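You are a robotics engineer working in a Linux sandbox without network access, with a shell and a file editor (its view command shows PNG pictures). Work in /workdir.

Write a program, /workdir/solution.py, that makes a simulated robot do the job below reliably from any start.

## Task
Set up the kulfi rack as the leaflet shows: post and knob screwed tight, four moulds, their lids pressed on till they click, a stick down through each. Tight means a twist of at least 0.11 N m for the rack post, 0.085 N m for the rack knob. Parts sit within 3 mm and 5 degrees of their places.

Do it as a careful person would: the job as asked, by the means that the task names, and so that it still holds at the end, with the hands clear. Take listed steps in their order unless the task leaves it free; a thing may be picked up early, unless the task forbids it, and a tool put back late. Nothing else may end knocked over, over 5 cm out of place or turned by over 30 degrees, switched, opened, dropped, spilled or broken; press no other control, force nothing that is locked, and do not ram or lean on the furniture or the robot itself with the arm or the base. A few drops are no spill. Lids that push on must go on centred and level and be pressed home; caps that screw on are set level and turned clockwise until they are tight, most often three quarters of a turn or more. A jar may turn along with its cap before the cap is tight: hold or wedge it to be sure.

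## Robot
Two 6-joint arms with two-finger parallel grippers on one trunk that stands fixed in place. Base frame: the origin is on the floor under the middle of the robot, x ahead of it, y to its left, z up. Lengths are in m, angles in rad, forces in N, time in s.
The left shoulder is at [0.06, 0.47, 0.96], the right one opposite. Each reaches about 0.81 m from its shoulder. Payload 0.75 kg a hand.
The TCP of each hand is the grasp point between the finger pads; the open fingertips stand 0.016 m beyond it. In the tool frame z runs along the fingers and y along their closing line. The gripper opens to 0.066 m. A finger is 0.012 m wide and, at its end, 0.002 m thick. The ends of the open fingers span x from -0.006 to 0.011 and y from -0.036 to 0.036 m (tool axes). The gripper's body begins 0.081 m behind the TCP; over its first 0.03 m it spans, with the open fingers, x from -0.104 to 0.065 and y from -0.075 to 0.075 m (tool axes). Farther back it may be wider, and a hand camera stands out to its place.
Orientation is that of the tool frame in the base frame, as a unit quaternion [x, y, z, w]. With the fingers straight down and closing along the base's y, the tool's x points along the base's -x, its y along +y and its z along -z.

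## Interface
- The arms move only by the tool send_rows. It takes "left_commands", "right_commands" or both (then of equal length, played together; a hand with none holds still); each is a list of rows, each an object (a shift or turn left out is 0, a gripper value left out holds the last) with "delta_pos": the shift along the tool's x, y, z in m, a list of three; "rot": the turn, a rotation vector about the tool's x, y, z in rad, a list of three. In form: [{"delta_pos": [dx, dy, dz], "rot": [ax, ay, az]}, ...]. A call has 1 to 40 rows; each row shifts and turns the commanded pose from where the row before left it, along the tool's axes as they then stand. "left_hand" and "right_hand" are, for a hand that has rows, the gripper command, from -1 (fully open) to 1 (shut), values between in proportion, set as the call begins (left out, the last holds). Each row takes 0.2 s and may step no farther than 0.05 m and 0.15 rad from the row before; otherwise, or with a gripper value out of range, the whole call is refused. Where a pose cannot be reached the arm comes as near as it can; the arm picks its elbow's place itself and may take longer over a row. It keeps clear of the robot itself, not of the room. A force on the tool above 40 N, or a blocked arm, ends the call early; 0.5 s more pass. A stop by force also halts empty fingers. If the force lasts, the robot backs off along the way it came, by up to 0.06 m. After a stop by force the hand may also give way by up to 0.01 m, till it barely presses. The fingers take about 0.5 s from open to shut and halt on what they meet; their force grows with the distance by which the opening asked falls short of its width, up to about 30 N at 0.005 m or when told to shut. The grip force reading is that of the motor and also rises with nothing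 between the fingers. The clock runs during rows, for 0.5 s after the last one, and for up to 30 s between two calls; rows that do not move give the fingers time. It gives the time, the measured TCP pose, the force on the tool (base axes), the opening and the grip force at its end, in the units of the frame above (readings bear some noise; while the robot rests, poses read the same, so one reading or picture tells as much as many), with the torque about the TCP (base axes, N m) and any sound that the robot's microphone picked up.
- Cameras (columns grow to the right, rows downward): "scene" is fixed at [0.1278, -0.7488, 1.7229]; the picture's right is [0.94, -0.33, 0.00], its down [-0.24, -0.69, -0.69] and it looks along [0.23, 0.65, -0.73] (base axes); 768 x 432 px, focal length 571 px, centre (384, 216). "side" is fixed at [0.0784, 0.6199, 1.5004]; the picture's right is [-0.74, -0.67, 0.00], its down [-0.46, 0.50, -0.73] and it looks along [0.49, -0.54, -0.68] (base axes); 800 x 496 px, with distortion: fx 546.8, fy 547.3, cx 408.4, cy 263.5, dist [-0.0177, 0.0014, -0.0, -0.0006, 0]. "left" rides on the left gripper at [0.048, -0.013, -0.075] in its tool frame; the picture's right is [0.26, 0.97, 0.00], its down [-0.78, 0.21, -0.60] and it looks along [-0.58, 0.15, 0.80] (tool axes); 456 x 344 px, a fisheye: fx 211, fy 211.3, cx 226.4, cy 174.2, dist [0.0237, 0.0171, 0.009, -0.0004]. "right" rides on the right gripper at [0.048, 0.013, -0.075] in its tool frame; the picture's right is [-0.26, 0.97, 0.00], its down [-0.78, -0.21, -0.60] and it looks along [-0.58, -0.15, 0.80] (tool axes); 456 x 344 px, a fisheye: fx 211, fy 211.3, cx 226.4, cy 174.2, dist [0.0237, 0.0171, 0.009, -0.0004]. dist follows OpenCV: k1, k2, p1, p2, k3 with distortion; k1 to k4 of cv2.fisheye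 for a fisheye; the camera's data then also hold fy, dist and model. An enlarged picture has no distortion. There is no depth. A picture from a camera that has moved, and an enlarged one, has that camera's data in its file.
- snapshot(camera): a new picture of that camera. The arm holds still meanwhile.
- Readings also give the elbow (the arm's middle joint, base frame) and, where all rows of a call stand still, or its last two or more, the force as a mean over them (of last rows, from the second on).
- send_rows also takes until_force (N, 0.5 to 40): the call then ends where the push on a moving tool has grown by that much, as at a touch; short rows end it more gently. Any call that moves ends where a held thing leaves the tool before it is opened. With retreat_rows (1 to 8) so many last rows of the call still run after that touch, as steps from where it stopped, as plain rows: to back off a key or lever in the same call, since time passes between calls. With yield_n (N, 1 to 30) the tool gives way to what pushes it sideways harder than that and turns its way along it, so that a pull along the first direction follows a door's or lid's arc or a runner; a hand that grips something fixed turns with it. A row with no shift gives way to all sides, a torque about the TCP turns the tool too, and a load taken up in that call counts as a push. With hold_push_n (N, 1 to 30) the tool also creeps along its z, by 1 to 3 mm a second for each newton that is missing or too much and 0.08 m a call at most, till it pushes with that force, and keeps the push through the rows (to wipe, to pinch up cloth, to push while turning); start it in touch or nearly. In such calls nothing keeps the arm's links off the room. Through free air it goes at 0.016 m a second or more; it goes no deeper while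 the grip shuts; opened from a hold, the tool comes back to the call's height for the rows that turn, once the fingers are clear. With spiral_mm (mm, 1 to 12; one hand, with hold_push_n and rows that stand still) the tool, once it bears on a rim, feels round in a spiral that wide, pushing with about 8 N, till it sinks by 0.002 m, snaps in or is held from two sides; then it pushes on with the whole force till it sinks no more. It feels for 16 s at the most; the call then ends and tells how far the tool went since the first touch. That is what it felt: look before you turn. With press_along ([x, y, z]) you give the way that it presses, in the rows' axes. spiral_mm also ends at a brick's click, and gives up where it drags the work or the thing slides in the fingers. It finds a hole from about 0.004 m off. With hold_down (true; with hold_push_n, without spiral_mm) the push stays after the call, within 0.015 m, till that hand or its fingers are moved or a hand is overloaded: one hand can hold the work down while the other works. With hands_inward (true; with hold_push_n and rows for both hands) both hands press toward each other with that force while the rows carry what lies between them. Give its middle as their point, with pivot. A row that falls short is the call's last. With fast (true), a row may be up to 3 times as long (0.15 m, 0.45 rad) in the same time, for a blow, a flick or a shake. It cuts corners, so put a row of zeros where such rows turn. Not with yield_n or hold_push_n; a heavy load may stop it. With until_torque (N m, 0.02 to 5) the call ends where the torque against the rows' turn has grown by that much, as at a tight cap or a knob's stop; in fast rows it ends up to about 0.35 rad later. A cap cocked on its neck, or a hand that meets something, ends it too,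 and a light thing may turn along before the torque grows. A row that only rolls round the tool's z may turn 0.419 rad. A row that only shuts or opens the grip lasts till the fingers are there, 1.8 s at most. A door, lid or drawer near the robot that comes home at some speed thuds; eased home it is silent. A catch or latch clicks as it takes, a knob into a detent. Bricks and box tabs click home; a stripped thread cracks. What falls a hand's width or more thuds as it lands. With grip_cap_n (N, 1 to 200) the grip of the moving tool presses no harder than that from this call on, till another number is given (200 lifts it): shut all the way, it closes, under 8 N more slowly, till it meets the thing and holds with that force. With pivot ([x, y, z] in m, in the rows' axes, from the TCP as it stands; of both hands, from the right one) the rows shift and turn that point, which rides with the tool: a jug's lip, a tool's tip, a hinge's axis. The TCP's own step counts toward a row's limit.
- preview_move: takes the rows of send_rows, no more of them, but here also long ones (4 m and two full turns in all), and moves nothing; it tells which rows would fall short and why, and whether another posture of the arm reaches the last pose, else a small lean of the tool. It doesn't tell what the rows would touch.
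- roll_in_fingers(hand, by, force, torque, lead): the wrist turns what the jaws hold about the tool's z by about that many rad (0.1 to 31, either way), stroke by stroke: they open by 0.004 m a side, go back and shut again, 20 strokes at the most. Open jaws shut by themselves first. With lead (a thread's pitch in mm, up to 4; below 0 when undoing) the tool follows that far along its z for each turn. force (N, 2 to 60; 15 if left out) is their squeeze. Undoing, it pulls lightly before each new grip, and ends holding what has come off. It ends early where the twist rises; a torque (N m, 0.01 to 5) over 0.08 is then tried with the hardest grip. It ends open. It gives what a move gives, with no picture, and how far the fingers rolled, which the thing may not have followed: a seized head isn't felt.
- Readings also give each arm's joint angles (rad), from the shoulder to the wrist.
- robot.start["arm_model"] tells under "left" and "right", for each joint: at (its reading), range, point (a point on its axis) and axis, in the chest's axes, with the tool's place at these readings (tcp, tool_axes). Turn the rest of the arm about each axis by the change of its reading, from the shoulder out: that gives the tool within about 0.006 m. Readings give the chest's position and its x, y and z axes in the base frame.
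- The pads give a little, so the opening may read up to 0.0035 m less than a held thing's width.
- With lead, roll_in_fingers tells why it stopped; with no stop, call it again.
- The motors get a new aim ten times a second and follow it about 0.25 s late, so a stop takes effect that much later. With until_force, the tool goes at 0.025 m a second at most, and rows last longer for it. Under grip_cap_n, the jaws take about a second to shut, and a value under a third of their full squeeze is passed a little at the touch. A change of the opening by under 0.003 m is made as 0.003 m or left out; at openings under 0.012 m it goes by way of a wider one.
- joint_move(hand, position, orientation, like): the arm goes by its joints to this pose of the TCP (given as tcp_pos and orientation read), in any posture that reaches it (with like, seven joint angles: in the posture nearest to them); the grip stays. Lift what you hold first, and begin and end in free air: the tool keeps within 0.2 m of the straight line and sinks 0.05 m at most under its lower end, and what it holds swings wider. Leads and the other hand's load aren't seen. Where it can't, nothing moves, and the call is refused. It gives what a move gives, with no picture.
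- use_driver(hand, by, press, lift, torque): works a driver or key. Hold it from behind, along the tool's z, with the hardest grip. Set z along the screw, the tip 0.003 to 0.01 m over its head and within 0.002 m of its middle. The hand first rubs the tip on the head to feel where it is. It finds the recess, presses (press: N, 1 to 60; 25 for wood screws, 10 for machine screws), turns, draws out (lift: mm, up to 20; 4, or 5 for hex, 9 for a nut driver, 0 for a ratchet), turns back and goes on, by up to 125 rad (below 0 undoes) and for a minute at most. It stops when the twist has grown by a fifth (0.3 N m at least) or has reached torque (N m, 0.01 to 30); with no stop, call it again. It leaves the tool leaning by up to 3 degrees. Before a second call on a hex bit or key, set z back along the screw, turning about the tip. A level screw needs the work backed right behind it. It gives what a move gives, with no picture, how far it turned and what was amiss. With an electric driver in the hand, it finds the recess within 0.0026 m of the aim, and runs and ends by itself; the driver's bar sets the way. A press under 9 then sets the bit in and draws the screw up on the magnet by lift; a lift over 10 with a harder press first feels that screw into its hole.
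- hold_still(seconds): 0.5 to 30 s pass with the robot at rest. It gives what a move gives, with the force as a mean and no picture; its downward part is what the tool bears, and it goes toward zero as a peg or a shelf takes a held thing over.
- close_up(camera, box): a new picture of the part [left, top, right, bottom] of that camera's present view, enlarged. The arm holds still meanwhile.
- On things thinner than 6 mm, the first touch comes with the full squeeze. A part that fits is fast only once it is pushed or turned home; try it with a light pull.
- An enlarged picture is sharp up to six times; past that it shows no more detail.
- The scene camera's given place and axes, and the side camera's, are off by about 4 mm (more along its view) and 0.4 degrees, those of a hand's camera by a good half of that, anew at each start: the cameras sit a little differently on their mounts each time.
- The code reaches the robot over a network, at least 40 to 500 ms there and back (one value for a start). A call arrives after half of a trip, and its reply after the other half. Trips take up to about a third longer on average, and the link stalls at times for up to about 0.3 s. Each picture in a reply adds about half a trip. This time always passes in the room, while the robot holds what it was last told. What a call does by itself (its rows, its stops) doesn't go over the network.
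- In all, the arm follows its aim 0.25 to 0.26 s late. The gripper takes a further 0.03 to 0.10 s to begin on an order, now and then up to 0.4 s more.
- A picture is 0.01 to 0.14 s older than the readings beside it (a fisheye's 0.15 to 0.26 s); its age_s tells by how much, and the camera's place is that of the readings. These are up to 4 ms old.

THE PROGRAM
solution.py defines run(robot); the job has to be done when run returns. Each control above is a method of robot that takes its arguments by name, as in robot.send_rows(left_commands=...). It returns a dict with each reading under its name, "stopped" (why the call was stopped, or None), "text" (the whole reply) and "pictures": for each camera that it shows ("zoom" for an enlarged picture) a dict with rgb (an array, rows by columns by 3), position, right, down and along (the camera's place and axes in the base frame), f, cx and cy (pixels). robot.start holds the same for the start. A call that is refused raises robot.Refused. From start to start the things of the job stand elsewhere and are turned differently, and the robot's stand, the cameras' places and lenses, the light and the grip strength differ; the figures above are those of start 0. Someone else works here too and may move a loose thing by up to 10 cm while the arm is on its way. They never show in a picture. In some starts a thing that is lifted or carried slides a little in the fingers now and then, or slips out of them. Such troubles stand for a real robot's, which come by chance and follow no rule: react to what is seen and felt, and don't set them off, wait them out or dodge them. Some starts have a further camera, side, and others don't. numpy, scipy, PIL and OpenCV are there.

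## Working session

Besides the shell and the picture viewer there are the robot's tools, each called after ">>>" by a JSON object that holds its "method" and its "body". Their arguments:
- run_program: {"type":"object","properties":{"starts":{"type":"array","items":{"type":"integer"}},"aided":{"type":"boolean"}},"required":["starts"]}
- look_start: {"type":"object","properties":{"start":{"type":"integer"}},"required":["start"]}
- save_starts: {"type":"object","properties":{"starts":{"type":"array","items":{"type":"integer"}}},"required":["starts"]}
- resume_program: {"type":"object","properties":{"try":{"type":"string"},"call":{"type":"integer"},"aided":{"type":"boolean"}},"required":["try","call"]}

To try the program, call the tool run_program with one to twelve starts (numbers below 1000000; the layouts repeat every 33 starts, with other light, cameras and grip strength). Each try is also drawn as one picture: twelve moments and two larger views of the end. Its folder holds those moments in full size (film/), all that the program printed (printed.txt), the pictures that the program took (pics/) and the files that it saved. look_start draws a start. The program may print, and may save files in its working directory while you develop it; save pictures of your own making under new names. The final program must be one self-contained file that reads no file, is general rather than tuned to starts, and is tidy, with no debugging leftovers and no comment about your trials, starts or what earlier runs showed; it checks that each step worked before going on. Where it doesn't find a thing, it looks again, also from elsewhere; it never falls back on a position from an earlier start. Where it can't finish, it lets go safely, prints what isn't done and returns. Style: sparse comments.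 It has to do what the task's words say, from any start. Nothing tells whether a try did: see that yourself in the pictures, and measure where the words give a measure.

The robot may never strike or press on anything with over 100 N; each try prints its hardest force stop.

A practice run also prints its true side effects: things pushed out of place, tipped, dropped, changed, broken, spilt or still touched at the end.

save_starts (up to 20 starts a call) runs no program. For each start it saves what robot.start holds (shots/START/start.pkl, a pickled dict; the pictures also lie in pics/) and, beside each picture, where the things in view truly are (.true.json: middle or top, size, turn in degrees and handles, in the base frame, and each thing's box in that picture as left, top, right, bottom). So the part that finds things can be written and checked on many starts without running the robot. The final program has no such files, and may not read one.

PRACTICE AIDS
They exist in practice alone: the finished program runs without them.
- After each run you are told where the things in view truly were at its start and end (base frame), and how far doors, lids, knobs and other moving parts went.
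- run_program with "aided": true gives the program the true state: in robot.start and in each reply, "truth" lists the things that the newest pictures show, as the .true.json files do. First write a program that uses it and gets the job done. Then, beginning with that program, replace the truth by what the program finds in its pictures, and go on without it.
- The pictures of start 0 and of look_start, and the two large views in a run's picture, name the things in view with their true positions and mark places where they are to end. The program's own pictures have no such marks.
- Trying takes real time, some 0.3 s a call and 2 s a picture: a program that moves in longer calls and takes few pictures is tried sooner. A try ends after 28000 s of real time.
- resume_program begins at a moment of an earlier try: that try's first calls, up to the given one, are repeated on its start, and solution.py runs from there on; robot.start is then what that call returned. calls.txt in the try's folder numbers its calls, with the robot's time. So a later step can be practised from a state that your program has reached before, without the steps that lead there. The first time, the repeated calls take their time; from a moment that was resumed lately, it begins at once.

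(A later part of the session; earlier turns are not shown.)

```bash
cd /workdir; sed -n 830,1212p dev/job.py
```

```text
                 for height in (.03, .045, .06, .075)]
        cost = lambda pose: beyond(np.arccos((pose @ held).z[2]), .5, .2) + 40 * ((pose @ held).p[2] - BOARD_TOP)
        return self.room([lid]).best(arm, poses, WIDEST, (0, .03), cost)

    def effort(self, parts, without=None, *instead):
        """The least cost of taking one of the parts, if need be with a thing gone and others there."""
        fixed, self.fixed, self.gone = self.fixed, self.fixed + list(instead), without
        try:
            return min([holds[0][0] for _, _, holds in self.choices(parts)], default=np.inf)
        finally:
            self.fixed, self.gone = fixed, None

    def choices(self, parts):
        """What each arm could best take, or what one holds, as (arm, part, holds)."""
        found = [(arm, arm.part, [(0, arm.part.local.inv)]) for arm in self.arms if arm.part]
        return found or [choice for choice in [(arm, *self.holds(arm, parts)) for arm in self.arms] if choice[2]]

    def put_aside(self, parts, spot):
        """Takes the handiest of the parts, or what is in hand, to a free place."""
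        ways = [(cost, arm, part, grasp) for arm, part, holds in self.choices(parts) for cost, grasp in holds]
        found, limit = None, np.inf
        for cost, arm, part, grasp in sorted(ways, key=lambda way: way[0])[:8]:
            for price, place in self.free_places(part, spot, arm):
                if cost + price < limit:
                    total = cost + price + self.berth(arm, part, grasp, place, limit=limit - cost - price)[1]
                    if total < limit:
                        found, limit = (arm, part, grasp, place), total
        if not found:
            raise Trouble('no way to put a part aside')
        arm, part, grasp, place = found
        log('## clear', part.name, part.pose, arm.name, place, limit)  #D
        if not arm.part:
            self.pick(arm, part, grasp)
        self.put_down(arm, place)

    def uncover(self, parts, bearable=3):
        """If other parts hinder taking these, puts the worst of them aside; a stick goes in the post's empty block."""
        now = self.effort(parts)
        others = [other for other in self.unused((Lid, Knob) if self.block_taken() else (Lid, Knob, Stick))
                  if other not in parts and any(apart(other.pose.p, part.pose.p) < .25 for part in parts)]
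        if now > bearable and others:
            cost, i = min((self.effort(parts, other), i) for i, other in enumerate(others))
            log('uncover', now, cost, others[i].name)  #D
            if cost + 2.5 < now:
                self.put_aside([others[i]], self.spot)

    def free_places(self, part, spot, arm, count=6):
        """The best places on the board to put a part aside, as (cost, pose); lying, its foot is toward the arm."""
        others = Obstacles([body for body in self.things([part]) if body in self.parts + [self.blocks, self.cradles]])
        user = {Knob: self.left, Lid: self.right}.get(type(part), arm)
        grid = [self.board.pose @ [u, v, 0] for u, v in product(np.arange(-.14, .15, .02), np.arange(-.39, .4, .02))]
        reach = lambda p: (beyond(apart(p, user.shoulder), .4, .15) + beyond(apart(p, arm.shoulder), .5, .08)
                           + 2 * apart(p, part.pose.p))
        grid = [p for p in grid if reach(p) < 12 and apart(p, spot) > .148]
        ways = [(0, 0)] * (not part.leans[0])
        ways += [(part.leans[0] or part.leans[1], skew) for skew in (-50, 0, 50)] * (part.name != 'lid')
        best = [(0, self.board.pose @ STORES['post'][0])] * (isinstance(part, (Post, Stick)) and not self.block_taken())
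        for lean, skew in ways:
            found, rest = [], part.rest(lean)
            for p in grid[::1 + 2 * bool(lean)]:
                body = part.at(Pose(p, about(2, np.radians(bearing(arm.shoulder, p) + skew))) @ rest)
                on_board = (np.abs(self.board.pose.inv @ body.points)[:, :2] < BOARD_HALF).all()
                free = on_board and self.clearance(body, spot) > .02 and others.gap([body], .05, .008)
                if free > .008:
                    found.append((reach(p) + beyond(-free, -.05, .025) + 4 * bool(lean), body.pose))
            best += sorted(found, key=lambda pair: pair[0])[:3 if lean else count]
        return best

    def block_taken(self):
        hole = self.board.pose @ STORES['post'][0]
        return any(part.upright and apart(part.pose.p, hole.p) < .015 for part in self.unused((Post, Stick)))

    def bring_rack(self):
        """Slides the rack to the work spot, by the web between two holes."""
        arm, rack = self.right, self.rack
        self.search()
        if not (self.left.part or self.right.part):
            self.spot = self.choose_spot([min(self.unused(Mould), key=lambda mould: mould.pose.p[1])])
        self.make_room(self.spot, .012)
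        if apart(self.spot, rack.pose.p) < .01:
            return
        grasps = [turn @ Pose([-.038, 0, PLATE + .006], pointing(0, tilt))
                  for turn in turns(90) for tilt in range(0, 50, 10)]
        shift = (self.spot - rack.pose.p) * [1, 1, 0]
        pose = self.room([rack]).best(arm, [rack.pose @ grasp for grasp in grasps], .058,
                                      extra=lambda pose: 5 * pose.z[2] + arm.strain(pose.shifted(shift)))[0]
        if not pose:
            raise Trouble('the rack is out of reach')
        grasp = rack.pose.inv @ pose
        self.go(arm, pose.shifted(Z * .05), .058, [pose, pose.shifted(shift)])
        self.check_rack(self.look(arm, {rack: flat(.003, .02)}))
        self.review()
        arm.settle((rack.pose @ grasp).shifted(Z * .022), .0015, .003)
        self.look(arm)
        arm.move(rack.pose @ grasp)
        arm.grip(0)
        if not .028 < arm.opening < .039:
            raise Trouble('the fingers missed the rack')
        with self.dragging(arm):
            arm.move(arm.pose.shifted((self.spot - rack.pose.p) * [1, 1, 0] + Z * .002), step=.005, free=False)
        arm.grip(.058)
        arm.move(arm.pose.shifted(Z * .05), step=.006, still=2)
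        self.check_rack(self.look(arm, {rack: flat(.005, .06)}))
        if apart(self.spot, rack.pose.p) > .02:
            raise Trouble('the rack did not come along')

    def below(self, kind, hole):
        """What a part of that kind is put on."""
        parts = [part for part in self.parts if part.hole == hole and part.carrier is self.rack]
        return {Knob: parts, Stick: [part for part in parts if isinstance(part, Lid)]}.get(kind) or parts + [self.rack]

    def fetch(self, kind):
        """Takes a part of that kind in hand, turning the rack first if need be; returns the arm and the hole."""
        self.set_right()
        if any(arm.part and not isinstance(arm.part, kind) for arm in self.arms):
            self.put_aside([], self.spot)
            self.set_right()
        self.uncover(self.unused(kind), 3 if kind is Lid else 10)
        for may_turn in kind not in (Post, Knob) and not self.right.part, False, False:
            self.set_right()
            holes = self.open_holes(kind)
            hands = self.choices([part for part in self.unused(kind) if part.hole] or self.unused(kind))
            if not hands:
                if may_turn:
                    self.spot = self.choose_spot(self.unused(kind))
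                    self.spin(30, .15)
                for part in self.unused(kind):
                    part.lost = part.doubt is FALLEN
                raise Trouble(f'no way to take a {kind.__name__.lower()}')
            easiest = min(hands, key=lambda hand: hand[2][0][0])
            ways = []
            for (arm, part, holds), hole in product(hands, holes):
                seat, under = self.seat(kind, hole), self.below(kind, hole)
                way = (easiest[2][0][0] + 3 if may_turn else np.inf,)
                for cost, grasp in holds:
                    if cost < way[0]:
                        cost += self.berth(arm, part, grasp, seat, under, way[0] - cost)[1]
                        way = (cost, arm, part, grasp, hole) if cost < way[0] else way
                ways += [way] * (len(way) > 1)
            log('plan', kind.__name__, easiest[0].name, easiest[2][0][0], [(round(float(w[0]), 1), w[1].name[0]) for w in ways])  #D
            if ways:
                far = lambda way: apart(self.seat(kind, way[4]).p, way[1].shoulder)
                _, arm, part, grasp, hole = min(ways, key=lambda way: way[0] - 30 * far(way) * may_turn)
                if not arm.part:
                    self.pick(arm, part, grasp)
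                return arm, hole
            if not may_turn or kind is Lid and easiest[2][0][0] > 1 and len(easiest[2]) < 5:
                self.put_aside([easiest[1]], self.spot)
            else:
                self.offer(easiest[0], holes)
        raise Trouble(f'no way to bring a {kind.__name__.lower()} to its place')

    def offer(self, arm, holes):
        """Turns the rack till these holes face the arm."""
        def aside(turn):
            at = self.rack.pose
            angles = [bearing(at.p, at @ [*hole, 0]) - turn - bearing(at.p, arm.shoulder) for hole in holes]
            return sorted(abs((a + 180) % 360 - 180) for a in angles)[:2][-1] + turn / 50

        self.spin(min(range(15, 266, 5), key=aside))

    def spin(self, degrees, slide=.005):
        """Turns the rack by its knob, always the way that tightens, and slides it up to so far toward the work spot."""
        angle, knob, hand = np.radians(degrees), self.parts[1], self.right
        back = lambda: unit((self.spot - self.rack.pose.p) * [1, 1, 0]) * min(apart(self.spot, self.rack.pose.p), slide)
        log('## spin', degrees, back() * 1000)  #D
        if not self.left.part:
            self.make_room(self.rack.pose.p + back(), .006)
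        self.straddle(knob)
        hand.roll(-angle / 2 - hand.angles[5])
        hand.grip(0)
        raised, way = hand.pose.shifted(Z * .007), back()
        with self.dragging(hand):
            hand.move(raised, raised.shifted(way), free=False)
            hand.roll(angle, .15)
        hand.grip(knob.opening)
        self.leave_rack(.2)

    def release(self, arm, hole, watched, height=0.):
        """Lets the held part go at its seat, or that far above it, and looks whether it sits there."""
        part, arm.part.hole = arm.part, hole
        seat = lambda: self.seat(type(part), hole).shifted(Z * height)
        self.let_go(arm, self.rack, seat())
        free = {self.rack: flat(.001, .01), part: np.diag([.001, .001, .003, .03, .03, .001])}
        focus = seat() @ (part.foot + Z * (part.entry + .01)), .06
        fit = self.look(self.other(arm) if watched else arm, free, focus=focus)
        share, stick = fit.seen(part), isinstance(part, Stick)
        if stick:
            trials = [(part.pose @ Pose(Z * up), free[part] / 2) for up in (0, part.drop / 2, part.drop)]
            share = self.refine(part, trials, [self.sight])
        off = seat().inv @ part.pose
        log('left at', off, share)  #D
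        if arm.popped:
            self.sprung += [lid for lid in self.placed(Lid) if lid.hole == hole and lid not in self.sprung]
            arm.popped = False
        if not isinstance(part, Lid) and (share < .2 or abs(off.p[2]) > .004 or off.z[2] < np.cos(.12)):
            part.lose()
            part.lost = not (stick and share > .5)
            raise Trouble(f'the {part.name} does not sit right')
        part.pose = seat()

    def set_on(self, kind):
        """Stands the post or the knob on its stud."""
        arm, hole = self.fetch(kind)
        part, under = arm.part, self.below(kind, hole)
        mouth, point = self.hover(arm, self.seat(kind, hole), under, .0008)
        self.enter(arm, mouth, part.catch, under, point)
        part.turned = 0
        self.release(arm, hole, point is not None, kind.entry - kind.catch)

    def screw(self, part):
        """Turns the post or the knob down, till it is so tight that the rack turns along under the hand's push."""
        arm = self.right
        self.search()
        if apart(self.rack.pose.p, self.spot) > .04:
            self.bring_rack()
        if part.carrier is not self.rack:
            self.set_on(type(part))
        self.make_room(self.rack.pose.p, .006)
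        self.straddle(part)
        arm.roll(-2.4 - arm.angles[5])
        tight = False
        while not tight and part.turned < part.thread + 14:
            for i, angle in enumerate([4.8] if part.turned + 6 < part.thread else [1.2] * 4):
                part.turned += arm.roll(angle, .4, .00016, .0015 * (i == 0), None if i else 0)
                log('  turned', part.turned, arm.twist, arm.opening * 1000)  #D
                if not arm.holds(part):
                    part.lose()
                    raise Trouble(f'the {part.name} is not on its stud')
                if arm.twist > .13:
                    twist = arm.twist if arm.twist > .28 else self.tighten(arm)
                    tight = twist > .21
                    break
            arm.send([arm.aim @ Pose(-Z * .0015)] * (1 + 4 * tight), part.opening if tight else None)
            if not tight:
                arm.roll(-2.4 - arm.angles[5], opening=part.opening - .008)
        part.local = Pose(Z * (part.level + (part.entry - part.catch) * (part.turned < .7 * part.thread)))
        self.leave_rack(.8)
        if not tight or part.turned < .7 * part.thread:
            part.turned = 0
            raise Trouble(f'the {part.name} did not screw down')
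        print(f'{part.name}: tight at {twist:.2f} N m')

    def tighten(self, arm):
        """Pushes harder, which holds the rack better, till the twist is well over what is asked; returns the twist."""
        pushed = 0
        for push in 0, .003, .003, .004:
            if arm.angles[5] < 2.65:
                arm.roll(.25, .1, press=push)
                pushed += push
                log('  twist', arm.twist)  #D
                if not .09 <= arm.twist <= .21:
                    break
        twist = arm.twist
        arm.send([arm.aim @ Pose(-Z * pushed)])
        return twist

    def put_mould(self):
        arm, hole = self.fetch(Mould)
        part, seat = arm.part, self.seat(Mould, hole)
        mouth = self.hover(arm, seat, [self.rack], .004, False)[0]
        for depth in .016, .045:
            arm.move(self.aim(arm, mouth - Z * depth), free=False)
            self.measure(arm, [self.rack], None, .001, .02)
            if (part.pose @ part.foot)[2] > mouth[2] - depth + .01:
                raise Trouble('the mould did not go in')
        arm.move(self.aim(arm, seat @ part.foot + Z * part.drop), step=.003, free=False)
        log('foot', part.drop, (part.pose.p - seat.p) * 1000, part.pose.z)  #D
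        self.release(arm, hole, False)

    def put_lid(self):
        arm, hole = self.fetch(Lid)
        seat, under = self.seat(Lid, hole), self.below(Lid, hole)
        mouth, point = self.hover(arm, seat, under, .001)
        arm.clicked = False
        try:
            self.enter(arm, mouth, .006, under, point)
            if not self.press_home(arm, self.aim(arm, seat.p)):
                raise Trouble('the lid did not click')
        except Trouble:
            if not arm.clicked:
                raise
            arm.sync()
            arm.move(self.aim(arm, seat.p), free=False)
        self.release(arm, hole, point is not None)

    def press_home(self, arm, pose):
        """Presses harder and harder till there is a click, then a little more, and eases off; tells of the click."""
        for newtons in 12, 22, 27, 32, 36:
            arm.press(pose, newtons)
            if arm.clicked:
                log('snap', newtons, (arm.pose.p - pose.p) * 1000)  #D
                arm.press(pose, newtons + 3)
                break
        arm.press(arm.pose, -1.5)
        return arm.clicked

    def press_again(self, lid):
        """Takes a lid that has sprung loose by its boss, and presses it home."""
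        print('a lid has sprung loose')
        lid.presses += 1
        if not lid.hole:
            raise Trouble('the lid has come off')
        hands = self.choices([lid])
        if not hands:
            self.spin(90)
            raise Trouble('no way to press the loose lid')
        arm, _, holds = min(hands, key=lambda hand: hand[2][0][0])
        self.grasp(arm, lid, holds[0][1])
        arm.clicked = False
        if self.press_home(arm, arm.pose):
            self.sprung.remove(lid)
        arm.part = lid
        self.release(arm, lid.hole, False)

    def put_stick(self):
        """Leads a stick most of the way and lets it slide home; let go under load, it may spring the lid."""
        arm, hole = self.fetch(Stick)
        part, seat, under = arm.part, self.seat(Stick, hole), self.below(Stick, hole)
        mouth, point = self.hover(arm, seat, under, .0012)
        self.enter(arm, mouth, .012, under, point)
        arm.move(self.aim(arm, seat.p + Z * part.drop), free=False)
        log('foot', (part.pose.p - seat.p) * 1000, part.pose.z)  #D
        if part.pose.p[2] > seat.p[2] + part.drop + .01:
            raise Trouble('the stick did not go down')
        self.release(arm, hole, point is not None)

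    def fill(self, kind, count):
        """Sees to it that so many parts of a kind are in the rack."""
        self.search()
        if len(self.placed(kind)) < count:
            {Mould: self.put_mould, Lid: self.put_lid, Stick: self.put_stick}[kind]()
        for lid in list(self.sprung):
            while lid in self.sprung and lid.presses < 3:
                self.press_again(lid)

    def recover(self):
        """Brings the hands back into free air, with what they still hold."""
        for arm in self.arms:
            arm.sync()
            if arm.part and not arm.holds(arm.part):
                arm.part.lose()
                arm.part = None
            if not arm.part and arm.squeeze > 5:
                arm.grip(min(arm.opening + .02, WIDEST))
            if arm.pose.p[2] < arm.clear - .005:
                arm.move(arm.pose.shifted(Z * (arm.clear - arm.pose.p[2])), step=.005, free=False)

    def attempt(self, name, step, tries=10):
        """Tries a step again and again, saying what goes wrong; tells whether it worked."""
        for _ in range(tries):
            try:
                self.recover()
                step()
                return True
            except Exception as trouble:
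                print(f'{name}: {trouble}')
                log('TROUBLE', trouble, *[traceback.format_exc()] * (not isinstance(trouble, Trouble)))  #D
        return False

    def stand_down(self):
        for arm in self.arms:
            if arm.part:
                self.put_down(arm, arm.part.origin)
        for arm in self.arms:
            self.park(arm)

    def run(self):
        post, knob = self.parts[:2]
        steps = [('finding the parts', self.survey), ('bringing the rack within reach', self.bring_rack),
                 ('post', partial(self.screw, post)), ('knob', partial(self.screw, knob))]
        steps += [(f'{kind.__name__.lower()} {n}', partial(self.fill, kind, n))
                  for kind in (Mould, Lid, Stick) for n in range(1, 5)]
        while steps and self.attempt(*steps[0]):
            steps.pop(0)
            mark(self, steps[0][0] if steps else 'all')  #D
        self.attempt('clearing the hands', self.stand_down, 4)
        undone = [name for name, _ in steps] + ['pressing a loose lid home'] * len(self.sprung)
        print('Not done: ' + ', '.join(undone) if undone else 'The kulfi rack is set up.')


def run(robot):
    Job(robot).run()
```

```bash
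cd /workdir; cat dev/arm.py; cat dev/ctx.sh
```

```text
# ---------------------------------------------------------------- arms

UPPER_ARM, FOREARM, HAND = .3059, .3, .1997
WRIST_TO_TOOL = np.array([[0., 0, 1], [0, 1, 0], [-1, 0, 0]])
WIDEST = .066


def pointing(heading, tilt, roll=0.):
    """Tool axes: fingers down, tipped forward toward the heading, rolled about themselves (degrees)."""
    heading, tilt, roll = np.radians([heading, tilt, roll])
    return about(2, heading) @ about(1, -tilt) @ np.diag([-1., 1, -1]) @ about(2, roll)


def about(axis, a):
    c, s = np.cos(a), np.sin(a)
    return np.array([[1, 0, 0], [0, c, -s], [0, s, c]] if axis == 0 else
                    [[c, 0, s], [0, 1, 0], [-s, 0, c]] if axis == 1 else [[c, -s, 0], [s, c, 0], [0, 0, 1]])


def beyond(value, limit, scale):
    return (np.maximum(value - limit, 0) / scale) ** 2


class Arm:
    """One arm with its camera. Poses are true ones; the readings are corrected by a Kalman filter."""

    # joint offsets, sag of four joints, camera mount, shift against the board, and what is left near the present pose
    SPREAD = np.r_[.02, .02, .02, .05, .04, .05, .002, .003, .01, .01, [.003] * 3, [.004] * 3,
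                   .008, .008, .003, [.0008] * 3, [.002] * 3]

    def __init__(self, robot, name):
        self.robot, self.name = robot, name
        model, chest = robot.start['arm_model'][name], np.array(robot.start['chest position'])
        self.shoulder = chest + model['point'][1]
        tool = Pose(chest + model['tcp'], Rotation.from_matrix(np.array(model['tool_axes']).T).as_matrix())
        self.lens = View(robot.start['pictures'][name])
        self.mount = tool.inv @ self.lens.read
        self.palm = [loft(sections, np.sign(self.mount.p[1])) for sections in PALM]
        self.state, self.cov = np.zeros(len(self.SPREAD)), np.diag(self.SPREAD ** 2)
        self.read, self.aim, self.shunned = tool, None, []
        self.slack, self.side = np.zeros(6), np.zeros(6)
        self.tool, self.part, self.clear = Body('tool', []), None, 0.
        self.clicked = self.popped = False
        self.note(robot.start)

    def joints(self, pose):
        """Joint angles for a pose (the arm taken as straight where it is out of reach), and the wrist's distance."""
        d = pose.p - HAND * pose.z - self.shoulder
        far, heading = np.linalg.norm(d), np.arctan2(d[1], d[0])
        bend = np.arccos(np.clip((far ** 2 - UPPER_ARM ** 2 - FOREARM ** 2) / (2 * UPPER_ARM * FOREARM), -1, 1))
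        lean = (np.arctan2(np.hypot(d[0], d[1]), d[2])
                - np.arctan2(FOREARM * np.sin(bend), UPPER_ARM + FOREARM * np.cos(bend)))
        M = (about(2, heading) @ about(1, lean + bend - np.pi / 2)).T @ pose.R @ WRIST_TO_TOOL.T
        return np.array([heading, lean, bend, np.arctan2(M[1, 0], -M[2, 0]), np.arccos(np.clip(M[0, 0], -1, 1)),
                         np.arctan2(M[0, 1], M[0, 2])]), far

    def chain(self, q):
        """The tool's pose, and a point on and the direction of each joint's axis."""
        R, p, points, axes = np.eye(3), self.shoulder, [], []
        lengths = 0, UPPER_ARM, 0, FOREARM, 0, HAND
        for a, axis, length in zip(q - [0, np.pi / 2, 0, 0, 0, 0], (2, 1, 1, 0, 1, 0), lengths):
            points.append(p)
            axes.append(R[:, axis])
            R = R @ about(axis, a)
            p = p + length * R[:, 0]
        return Pose(p, R @ WRIST_TO_TOOL), np.array(points), np.array(axes)

    def strain(self, pose):
        """What a pose costs for being near the arm's limits, or near one where it has failed."""
        q, far = self.joints(pose)
        near = np.array([far, -far, q[1], abs(q[3]), -q[4], q[4], abs(q[5])])
        if (near > [.597, -.2, 1.36, 2.7, -.25, 2.05, 2.85]).any():
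            return np.inf
        stops = sum(np.linalg.norm(pose.p - bad.p) < .04 and np.trace(pose.R @ bad.R.T) > 2.85 for bad in self.shunned)
        return beyond(near, [.55, -.3, 1.15, 1.5, -.6, 1.8, 1.6], [.025, .08, .15, 1.2, .3, .25, 1.2]).sum() + 2 * stops

    def bodies(self, pose, opening):
        """Fingertips, the rest of the hand, and the forearm."""
        elbow, wrist = self.chain(self.joints(pose)[0])[1][3:5]
        return [Body('tips', fingers(opening)[:2], pose), Body('hand', fingers(opening)[2:] + self.palm, pose),
                Body('forearm', LINK, Pose(elbow, swing(Z, wrist - elbow)))]

    def loads(self, q):
        tool, points, axes = self.chain(q)
        weights = [(.8, (points[1] + points[2]) / 2), (.7, (points[2] + 2 * points[4]) / 3),
                   (.75, tool @ [-.02, 0, -.1])]
        moments = np.array([9.81 * sum(m * (c - points[j]) for m, c in weights[min(j - 1, 2):]) for j in range(1, 5)])
        return moments[:, 0] * axes[1:5, 1] - moments[:, 1] * axes[1:5, 0]

    def corrected(self, read, state):
        q = self.joints(read)[0]
        true = self.chain(q + state[:6] + np.r_[0, state[6:10] * self.loads(q), 0])[0]
        return (true @ (self.chain(q)[0].inv @ read)).shifted(state[16:19]).twisted(state[19:])

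    def eye(self, state):
        return self.mount.twisted(state[10:16])

    @property
    def pose(self):
        return self.tool.pose

    def as_read(self, pose):
        read = pose
        for _ in range(4):
            read = read.twisted(self.corrected(read, self.state).twist_to(pose))
        return read

    def camera(self):
        """The camera's pose, and how it hangs on the filter's state."""
        states = self.state + np.eye(len(self.state) + 1, len(self.state), -1) * 1e-5
        at = [self.corrected(self.read, s) @ self.eye(s) for s in states]
        return at[0], np.array([at[0].twist_to(other) for other in at[1:]]).T / 1e-5

    def learn(self, H, change, cov):
        """Takes over a picture's estimate: H @ state has changed by so much and now has this covariance."""
        before = H @ self.cov @ H.T
        gain = self.cov @ H.T @ np.linalg.inv(before)
        self.state = self.state + gain @ change
        self.cov = self.cov - gain @ (before - cov) @ gain.T
        self.tool.pose = self.corrected(self.read, self.state)

    def mistrust(self, shift):
        self.cov[19:22, 19:22] += np.eye(3) * shift ** 2

    def take(self, read):
        moved = self.read.twist_to(read)
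        way = np.linalg.norm(moved[:3]) / .15 + np.linalg.norm(moved[3:]) / .8
        kept = np.r_[np.ones(19), np.full(6, np.exp(-way))]
        self.state, self.read, self.angles = self.state * kept, read, self.joints(read)[0]
        self.cov = self.cov * np.outer(kept, kept) + np.diag((1 - kept ** 2) * self.SPREAD ** 2)
        self.cov[16:18, 16:18] += np.eye(2) * .0003 ** 2
        self.tool.pose = self.corrected(read, self.state)

    def note(self, reply):
        self.reply, n = reply, self.name
        self.take(Pose(reply[n + '_tcp_pos'], Rotation.from_quat(reply[n + '_orientation']).as_matrix()))
        self.opening, self.squeeze = reply[n + '_opening'], reply[n + '_grasp_force']
        self.twist = reply[n + '_wrist_torque'][2]
        for sound in re.findall(r'\b(snap|click|pop)', reply['text']):
            self.clicked, self.popped = sound != 'pop', sound == 'pop'
        self.force = np.array(reply[n + '_force'])  #D

    def send(self, aims, opening=None, turn=.145):
        """Commands a row for each aim, or more where the step is too long."""
        grip = {} if opening is None else {self.name + '_hand': float(np.clip(1 - 2 * opening / WIDEST, -1, 1))}
        rows = []
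        for aim in aims:
            t = self.aim.twist_to(aim)
            n = int(max(np.linalg.norm(t[:3]) / .048, np.linalg.norm(t[3:]) / turn)) + 1
            rows += [{'delta_pos': (t[:3] / n @ self.aim.toward(aim, i / n).R).tolist(),
                      'rot': (t[3:] / n @ self.aim.R).tolist()} for i in range(n)]
            self.aim = aim
        aim, self.aim = self.aim, None
        for i in range(0, len(rows), 40):
            self.note(self.robot.send_rows(**{self.name + '_commands': rows[i:i + 40]}, **grip))
            trace(self, aim, 'send', len(rows), opening is not None and f'open {opening:.3f}')  #D
            if self.part and not self.holds(self.part):
                raise Trouble(f'the {self.part.name} has left the fingers')
            if self.reply['stopped'] or 'out of reach' in self.reply['text']:
                self.shunned.append(self.pose)
                raise Trouble(f'the {self.name} arm was stopped')
        self.aim = aim

    def holds(self, part):
        return .2 * part.width < self.opening < part.width + .005

    def torques(self, q, force):
        tool, points, axes = self.chain(q)
        return (axes * np.cross(tool.p - points, force)).sum(1)

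    def play(self, q, push=0):
        """How far the command has to lead each joint against its load, and half the width of its dead band."""
        load = np.r_[0, self.loads(q), 0] - push
        return (self.slack - [0, .004, 0, 0, 0, 0] - load * [0, .0032, .0013, .003, .009, 0],
                [.0015, .005, .003, .002, .003, .002] + abs(load) * [0, .0018, .0006, 0, 0, 0])

    def sync(self):
        """Makes the commanded pose known again; where that is refused, the hand rises a little first."""
        for _ in range(5):
            if self.aim:
                return
            aim, like = self.chain(self.angles + self.play(self.angles)[0])[0], self.reply[self.name + '_joint angles']
            try:
                self.note(self.robot.joint_move(hand=self.name, position=aim.p.tolist(), like=like,
                                                orientation=Rotation.from_matrix(aim.R).as_quat().tolist()))
                self.aim, self.side = aim, np.zeros(6)
            except self.robot.Refused:
                rise = {'delta_pos': (.02 * Z @ self.read.R).tolist()}
                self.note(self.robot.send_rows(**{self.name + '_commands': [rise]}))
            trace(self, aim, 'sync', bool(self.aim))  #D
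        raise Trouble(f'the {self.name} arm is stuck')

    def follow(self, path, still=1, free=True, opening=None):
        """Goes through joint angles as read, leading each joint by its friction, which it learns in free air."""
        start = turning = self.angles
        aims = []
        for q in path:
            sag, band = self.play(q)
            self.side = np.where(abs(q - turning) > .0005 + .15 * band, np.sign(q - turning), self.side)
            step = ((q - turning) * self.side > 0) * (q - turning)
            turning = turning + step
            self.slack *= np.exp(-np.linalg.norm(step[:3]) / 2)
            aims.append(self.chain(q + sag + self.side * band)[0])
        self.send(aims + aims[-1:] * still, opening)
        miss = path[-1] - self.angles
        friction(self, free, start, path[-1])  #D
        if free and np.linalg.norm(self.chain(path[-1])[0].p - self.read.p) > .025:
            raise Trouble(f'the {self.name} arm did not arrive')
        if free:
            moving = (miss * self.side > 0) | (abs(self.angles - start) > .003)
            self.slack += np.clip([.35, .6, .5, .15, .3, .15] * miss * moving, -.008, .008)

    def press(self, pose, newtons):
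        """Leans toward a pose so as to push straight down there with about that force."""
        q = self.joints(self.as_read(pose))[0]
        push = self.torques(q, -Z * newtons)
        sag, band = self.play(q, push)
        self.side = np.where(abs(push) > .2, np.sign(push), self.side)
        aim = self.chain(q + sag + self.side * band)[0]
        self.send([self.aim.toward(aim, share) for share in (.25, .5, .75, 1, 1)])

    def move(self, *poses, step=.004, **options):
        """Goes in straight lines."""
        reads = [self.read]
        for goal in map(self.as_read, poses):
            at, t = reads[-1], reads[-1].twist_to(goal)
            n = int(max(np.linalg.norm(t[:3]) / step, np.linalg.norm(t[3:]) / .1)) + 1
            reads += [at.twisted(t * (i + 1) / n) for i in range(n)]
        self.follow([self.joints(read)[0] for read in reads[1:]], **options)

    def sweep(self, *corners):
        """Joint angles along straight lines between the corners, about a row apart."""
        path = []
        for a, b in zip(corners, corners[1:]):
            n = int(np.max(abs(b - a) / [.07, .07, .1, .13, .12, .14])) + 1
            path += list(np.linspace(a, b, n + 1)[1:])
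        return path

    def settle(self, pose, within=.001, height=.002):
        for _ in range(3):
            self.move(pose)
            miss = self.pose.twist_to(pose)
            if np.hypot(*miss[:2]) < within and abs(miss[2]) < height and np.linalg.norm(miss[3:]) < .02:
                return

    def roll(self, angle, step=.4, sink=0., press=0., opening=None):
        """Sets the grip, goes in by press and turns the wrist alone, sinking per radian; returns the angle made."""
        n, before = int(abs(angle) / step) + 1, self.angles[5]
        aims = [self.aim] * (opening is not None) * 5 + [self.aim @ Pose(Z * press)]
        aims += [aims[-1] @ Pose(Z * sink * a, about(2, a)) for a in np.linspace(0, angle, n + 1)[1:]]
        self.send(aims, opening, .41)
        return self.angles[5] - before

    def grip(self, opening):
        self.send([self.aim] * 4, opening)

    def picture(self, focus=None):
        """The camera's view, or the part of it around a focus (point, radius)."""
        box = None
        if focus:
            Q = self.camera()[0].inv @ focus[0]
            half = np.clip(self.lens.f[0] * focus[1] / np.linalg.norm(Q), 38, 150)
            middle = np.clip(self.lens.px(Q), half, self.lens.size - half)
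            box = np.r_[middle - half, middle + half].astype(int).tolist()
        reply = self.robot.close_up(camera=self.name, box=box) if box else self.robot.snapshot(camera=self.name)
        view = View(reply['pictures']['zoom' if box else self.name])
        self.take(view.read @ self.mount.inv)
        record(self, reply['pictures']['zoom' if box else self.name], box, reply)  #D
        return view
# ctx.sh RUN PATTERN before after [nth] [width]
f=$(ls /workdir/runs/$1*/log.txt | head -1); n=$(grep -nE "$2" $f | sed -n "${5:-1}p" | cut -d: -f1); sed -n "$((n-$3)),$((n+$4))p" $f | sed -E 's/ z\[-?0.0 -?0.0 1.0\]//g; s/ Tz [-0-9.]+//' | cut -c1-${6:-150}
```

```bash
cd /workdir; sh dev/ctx.sh 037_start1163 "stopped" 25 22 1 200; echo ------; sh dev/ctx.sh 037_start1168 "not sit right" 14 10 1 200; echo -----; sh dev/ctx.sh 037_start1183 "not sit right" 14 16 1 200
```

```text
enter [1.5 0.5 -7.2] [-0.006 0 1]
 . 792 r send 5 [417.4 -75.4 876.6] lag [-1 2 -3] F [-4 -5 11] op 13.8 34
 . 794 r send 5 [417.5 -75.2 876.4] lag [1 3 9] F [-6 -7 18] op 13.8 33
 . 795 r send 5 [417.4 -75 876.1] lag [2 5 16] F [-6 -8 21] op 13.8 33
 . 797 r send 5 [417.5 -75 875.1] lag [3 6 23] F [-10 -12 26] op 13.8 33 heard: snap
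snap 32 [0.804 -0.725 0.619]
 . 799 r send 5 [417.6 -74.9 875] lag [4 6 27] F [-15 -14 28] op 13.8 33
 . 801 r send 5 [417.8 -74.5 877] lag [-5 -1 -34] F [-5 -3 -7] op 13.8 33
 . 802 r send 4 open 0.029 [419.3 -73.7 877.7] lag [-4 0 -33] F [12 7 -4] op 28.6 0
 . 805 r send 8 [418.4 -75.1 915.9] lag [-3 0 -35] F [0 1 -7] op 28.6 0
pic 150 l zoom [0.1 0.1 0] [0 0 0] 1335 0.54 (rack <[364.6 -94.0 742.3] z[-0.004 0.008 1.0]> 226 0.66) (lid <[412.7 -66.4 843.7] z[0.002 -0.007 1.0]> 155 0.68)
left at <[-0.3 -2.0 1.1] z[-0.011 0.012 1.0]> 0.677
## lid 3 t 805 cpu 62
plan Lid right 0.0943 ((0.4 r) (0.4 r))
 . 812 r send 23 open 0.035 [271.4 -276.7 824.5] lag [1 2 -2] F [1 -1 7] op 34.6 0
  go miss [-1 -3 0 -3 3 4] q [0.55 0.3 2.17 0.41 0.71 -1.86]
pic 151 r  [-2.8 -3.3 -0.5] [0 -0.1 0.1] 268 0.69 (lid <[270.1 -283.0 741.8]> 108 0.61)
  refine 1 lid <[270.1 -283.0 741.9]> (0.61)
 . 815 r send 9 [270.3 -280.4 792.3] lag [0 3 -4] F [1 0 5] op 34.6 0
pic 152 r  [0 -0.5 0] [0 0 0] 221 0.7 (lid <[270.1 -283.5 741.9]> 119 0.61)
 . 818 r send 5 [271 -281.8 778.9] lag [0 2 -4] F [2 1 6] op 34.6 0
 . 819 r send 3 [270.1 -282 774.7] lag [-1 3 -4] F [0 -2 9] op 34.8 0
 . 820 r send 2 [270 -282 774.5] lag [1 3 -4] F [-1 -1 10] op 34.6 0
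 . 821 r send 2 [270 -282 774.5] lag [1 4 -4] F [-2 -2 10] op 34.6 0
at grasp [-0.1 1.61 0.18 3.74 -2.01 -1.36]
 . 822 r send 4 open 0.000 [269.8 -280.6 775] lag [0 5 -3] F [2 2 1] op 23.1 0 stopped in row 1 (right hand): the force on the tool passed its limit at 40 N (the readings are from after the stop); the
TROUBLE the right arm was stopped
 . 823 r sync True [268.7 -282.9 774.8] lag [-4 -2 -8] F [6 3 -8] op 23.1 0
 . 826 r send 11 [267.4 -286.6 826.4] lag [-6 -4 -10] F [0 0 -9] op 23.1 0
plan Lid right 0.115 ((0.5 r) (0.5 r))
 . 830 r send 10 open 0.035 [270.6 -286.8 827.4] lag [-2 -2 -2] F [-7 -4 1] op 34.3 0
  go miss [0 3 -3 5 0 0] q [0.56 0.36 2.08 0.31 0.85 -2.28]
pic 153 r  [-0.6 -3 0.4] [0.2 -0.2 0] 297 0.66 (lid <[271.7 -283.7 741.9]> 101 0.63)
  refine 1 lid <[271.7 -283.8 742.0]> (0.63)
 . 833 r send 10 [271 -285.7 795.9] lag [-1 -1 0] F [-1 -1 5] op 34.3 0
pic 154 r  [-0.4 -0.8 -0.1] [0.1 -0.1 0] 217 0.73 (lid <[271.5 -284.8 742.0]> 118 0.6)
 . 836 r send 5 [271.9 -286 780.3] lag [0 0 0] F [2 1 5] op 34.3 0
 . 837 r send 3 [271 -286 774.9] lag [0 -1 0] F [1 2 6] op 34.3 0
 . 838 r send 2 [271.2 -285.8 774.9] lag [-3 -2 -1] F [-3 -2 5] op 34.3 0
at grasp [-0.4 -0.91 0.52 1.28 1.38 1.25]
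 . 840 r send 4 open 0.000 [271.9 -285.6 775.2] lag [-3 -2 0] F [-3 -1 5] op 13 33
 . 843 r send 12 [270.1 -286.9 832.3] lag [-7 -4 -11] F [-1 1 -9] op 13 33
pic 155 r  [0 -1 0.4] [0.1 -0.1 0] 344 0.63 (lid <[270.8 -286.2 800.8] z[0.002 0.019 1.0]> 94 0.6)
 . 848 r send 16 [397.1 -153.6 919.9] lag [-3 -2 -8] F [-9 -8 1] op 12.7 33
  go miss [-1 -2 1 -1 4 0] q [0.65 0.54 1.41 0.26 1.09 -1.25]
pic 156 r  [0.5 6.5 0.6] [-0.3 0.2 0] 640 0.58 (lid <[398.8 -145.5 881.9] z[0.005 -0.004 1.0]> 83 0.64)
watch left True True
pic 157 l  [0.1 -0.8 -0.2] [0 0 0] 819 0.62
------
 . 1112 r send 6 [323.8 -132.4 989.8] lag [-4 3 -7] F [1 0 4] op 3.8 30
  dip 4.65 [1.12 -0.21 -4.68]
 . 1115 r send 11 [323.2 -131.8 980] lag [-4 2 -7] F [0 -1 4] op 3.8 30
  dip 14 [0.5 0.4 -14.5]
pic 218 r  [0.5 0.9 -0.5] [0 0 0] 117 0.68 (stick <[323.4 -132.0 849.1] z[-0.014 -0.002 1.0]> 37 0.56)
pic 219 l zoom [0.1 1.2 0] [0 0 0] 160 0.56 (stick <[321.8 -132.8 849.3] z[-0.001 0.004 1.0]> 29 0.63)
enter [-0.3 -0.1 -14.7] [-0.001 0.004 1]
 . 1121 r send 19 [325.6 -129.5 910.7] lag [-5 4 -6] F [-1 2 5] op 3.8 30
foot [0.8 1.8 20.9] [0.002 0.002 1]
 . 1122 r send 4 open 0.019 [326.9 -130.4 909.1] lag [-4 3 -8] F [0 -2 4] op 18.6 0
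 . 1125 r send 8 [327.4 -130.1 947.1] lag [-5 1 -26] F [1 0 -7] op 18.6 0
pic 220 l zoom [0.1 0.1 0] [0 0 0] 671 0.44 (rack <[369.2 -108.2 740.7] z[-0.004 0.004 1.0]> 45 0.49) (stick <[321.6 -133.0 758.7] z[0.009 0.021 1.0]> 31 0.68)
  refine 1 stick <[321.7 -132.8 768.7] z[0.012 0.025 1.0]> (0.67 0.68 0.67)
left at <[-0.5 -0.0 10.0] z[-0.024 0.009 1.0]> 0.675
TROUBLE the stick does not sit right
plan Stick right 0.0905 ((1.7 l) (1.1 r))
 . 1130 r send 15 [296.6 -417.6 1038] lag [-2 4 -9] F [8 3 2] op 18.6 0
  go miss [3 -2 2 4 4 -3] q [0.21 -0.3 1.92 -0.01 1.34 0.04]
 . 1137 l send 28 open 0.017 [323.2 -121.7 951.4] lag [-1 4 -8] F [-4 15 1] op 16.7 0
  go miss [-3 -4 -3 4 0 4] q [-1.32 0.89 0.94 0.83 0.78 -1.22]
pic 221 l  [-4 -7 -0.6] [-0.1 -0.4 0.2] 731 0.58 (stick <[321.7 -134.8 768.7] z[0.006 0.011 1.0]> 36 0.47)
 . 1140 l send 9 [319.6 -130 919.4] lag [3 3 -4] F [0 -2 4] op 16.7 0
pic 222 l  [-0.5 -0.6 0] [0 -0.1 0] 807 0.6 (stick <[321.8 -134.7 768.7] z[0.005 0.009 1.0]> 50 0.48)
 . 1143 l send 5 [319 -131.1 901.7] lag [2 3 -6] F [-1 7 2] op 16.7 0
 . 1144 l send 2 [319.3 -131.9 900.1] lag [2 4 -8] F [-3 16 2] op 16.7 0
-----
 . 897 r send 6 [426.7 -118.1 990] lag [1 0 -28] F [14 9 2] op 3.5 33
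  dip 6.38 [0.85 -0.49 -5.1]
 . 899 r send 10 [426.7 -118 980] lag [0 -1 -12] F [-6 -3 0] op 3.5 34
  dip 14 [-0.2 0.3 -15]
pic 189 r  [0.3 -0.3 -0.3] [0 0 0] 136 0.77 (stick <[426.1 -112.0 851.0] z[-0.001 -0.005 1.0]> 60 0.77)
pic 190 l zoom [0.7 -0.1 0] [0 0 0] 161 0.64 (stick <[426.1 -112.6 851.3] z[-0.001 -0.002 1.0]> 54 0.67)
enter [-0.6 1.6 -14.2] [-0.001 -0.002 1]
 . 904 r send 19 [428.3 -118.5 911.6] lag [0 -1 -9] F [2 2 5] op 3.5 33
foot [1.9 1.5 21.3] [-0.005 -0.007 1]
 . 906 r send 4 open 0.019 [428.1 -118.7 911.1] lag [0 -1 -10] F [2 1 4] op 19.4 0
 . 908 r send 8 [428.2 -118.9 948.3] lag [-1 -1 -34] F [-1 0 -6] op 19.4 0
pic 191 l zoom [-0.5 0.1 0.2] [0 0.1 -0.1] 945 0.49 (rack <[379.4 -89.9 742.7] z[-0.002 0.006 1.0]> 94 0.6) (stick <[427.1 -115.8 761.1] z[-0.008 -0.003 1.0]> 54 0.65)
  refine 1 stick <[427.0 -115.9 781.1] z[-0.009 -0.004 1.0]> (0.64 0.65 0.65)
left at <[-0.3 -0.6 20.0] z[-0.008 0.009 1.0]> 0.646
TROUBLE the stick does not sit right
plan Stick right 0.0309 ((1 r) (1.2 r) (1.1 r))
 . 911 r send 6 open 0.017 [426.5 -117.6 962.2] lag [1 0 -29] F [14 9 1] op 16.6 0
  go miss [-1 -1 0 -4 5 -1] q [0.58 0.62 1.21 0.54 1.2 -1.44]
pic 192 r  [-0.6 -0.7 0.8] [-0.1 -0.1 0] 586 0.66 (stick <[427.4 -116.0 781.1] z[-0.008 -0.004 1.0]> 33 0.45)
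 . 914 r send 9 [428 -117 933.9] lag [0 0 -10] F [1 1 5] op 16.6 0
pic 193 r  [-0.7 1.1 -0.1] [0 -0.1 0.1] 657 0.64 (stick <[427.2 -115.9 781.1] z[-0.009 -0.004 1.0]> 49 0.4)
 . 916 r send 6 [427.1 -116.6 918.4] lag [0 1 -10] F [0 0 4] op 16.6 0
 . 917 r send 3 [426.9 -117.8 912.6] lag [1 -1 -10] F [1 0 4] op 16.6 0
at grasp [0.45 0.4 0.31 3.47 -0.37 4.46]
 . 919 r send 4 open 0.000 [427.2 -117.8 912.1] lag [2 -1 -11] F [0 1 5] op 3 33
 . 924 r send 22 [425.5 -118.6 1035] lag [3 1 -32] F [0 1 -7] op 3 33
pic 194 r  [0.6 -0.8 0.5] [0 0 0] 528 0.74 (stick <[426.4 -116.1 904.2] z[-0.008 0.005 1.0]> 73 0.77)
 . 926 r send 5 [438.6 -126 1033] lag [-1 -1 -13] F [-13 -7 -5] op 3 33
  go miss [1 1 -1 0 5 1] q [0.55 0.61 0.97 0.51 1.42 -1.35]
pic 195 r  [0 0.1 0.1] [-0.1 0 -0.1] 518 0.75 (stick <[439.2 -124.2 900.0] z[-0.011 0.032 0.999]> 73 0.83)
watch left True True
```

```bash
cd /workdir; cat dev/m.py; python3 dev/m.py 4 400 037_start1168:220,220o,221,222o 037_start1183:191,191o,192,193o
```

```text
# m.py out cols width run:idx ...
import sys,pickle,glob,cv2,numpy as np
sys.path.insert(0,'/workdir/dev'); from mont import mont
cols,w=int(sys.argv[1]),int(sys.argv[2]); ims=[];lab=[];C={}
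for a in sys.argv[3:]:
    run,idx=a.split(':'); D=C.setdefault(run,None) or pickle.load(open(glob.glob(f'/workdir/runs/{run}/rec.pkl')[0],'rb')); C[run]=D
    for i in idx.split(','):
        o=i.endswith('o'); i=int(i.rstrip('o')); r=D['rec'][i]; im=cv2.imdecode(r['pic']['rgb'],1); k=w/im.shape[1]; im=cv2.resize(im,None,fx=k,fy=k,interpolation=cv2.INTER_CUBIC)
        if o:
            for u,q in zip((r['uv']+.5)*k-.5,r['w']): cv2.circle(im,(int(u[0]*16),int(u[1]*16)),10,(255,0,0) if q>.5 else (0,0,255),-1,cv2.LINE_AA,4)
        ims.append(im); lab.append(f'{run[9:]}:{i}')
mont(ims,cols,w,'/tmp/a.png',lab)
```

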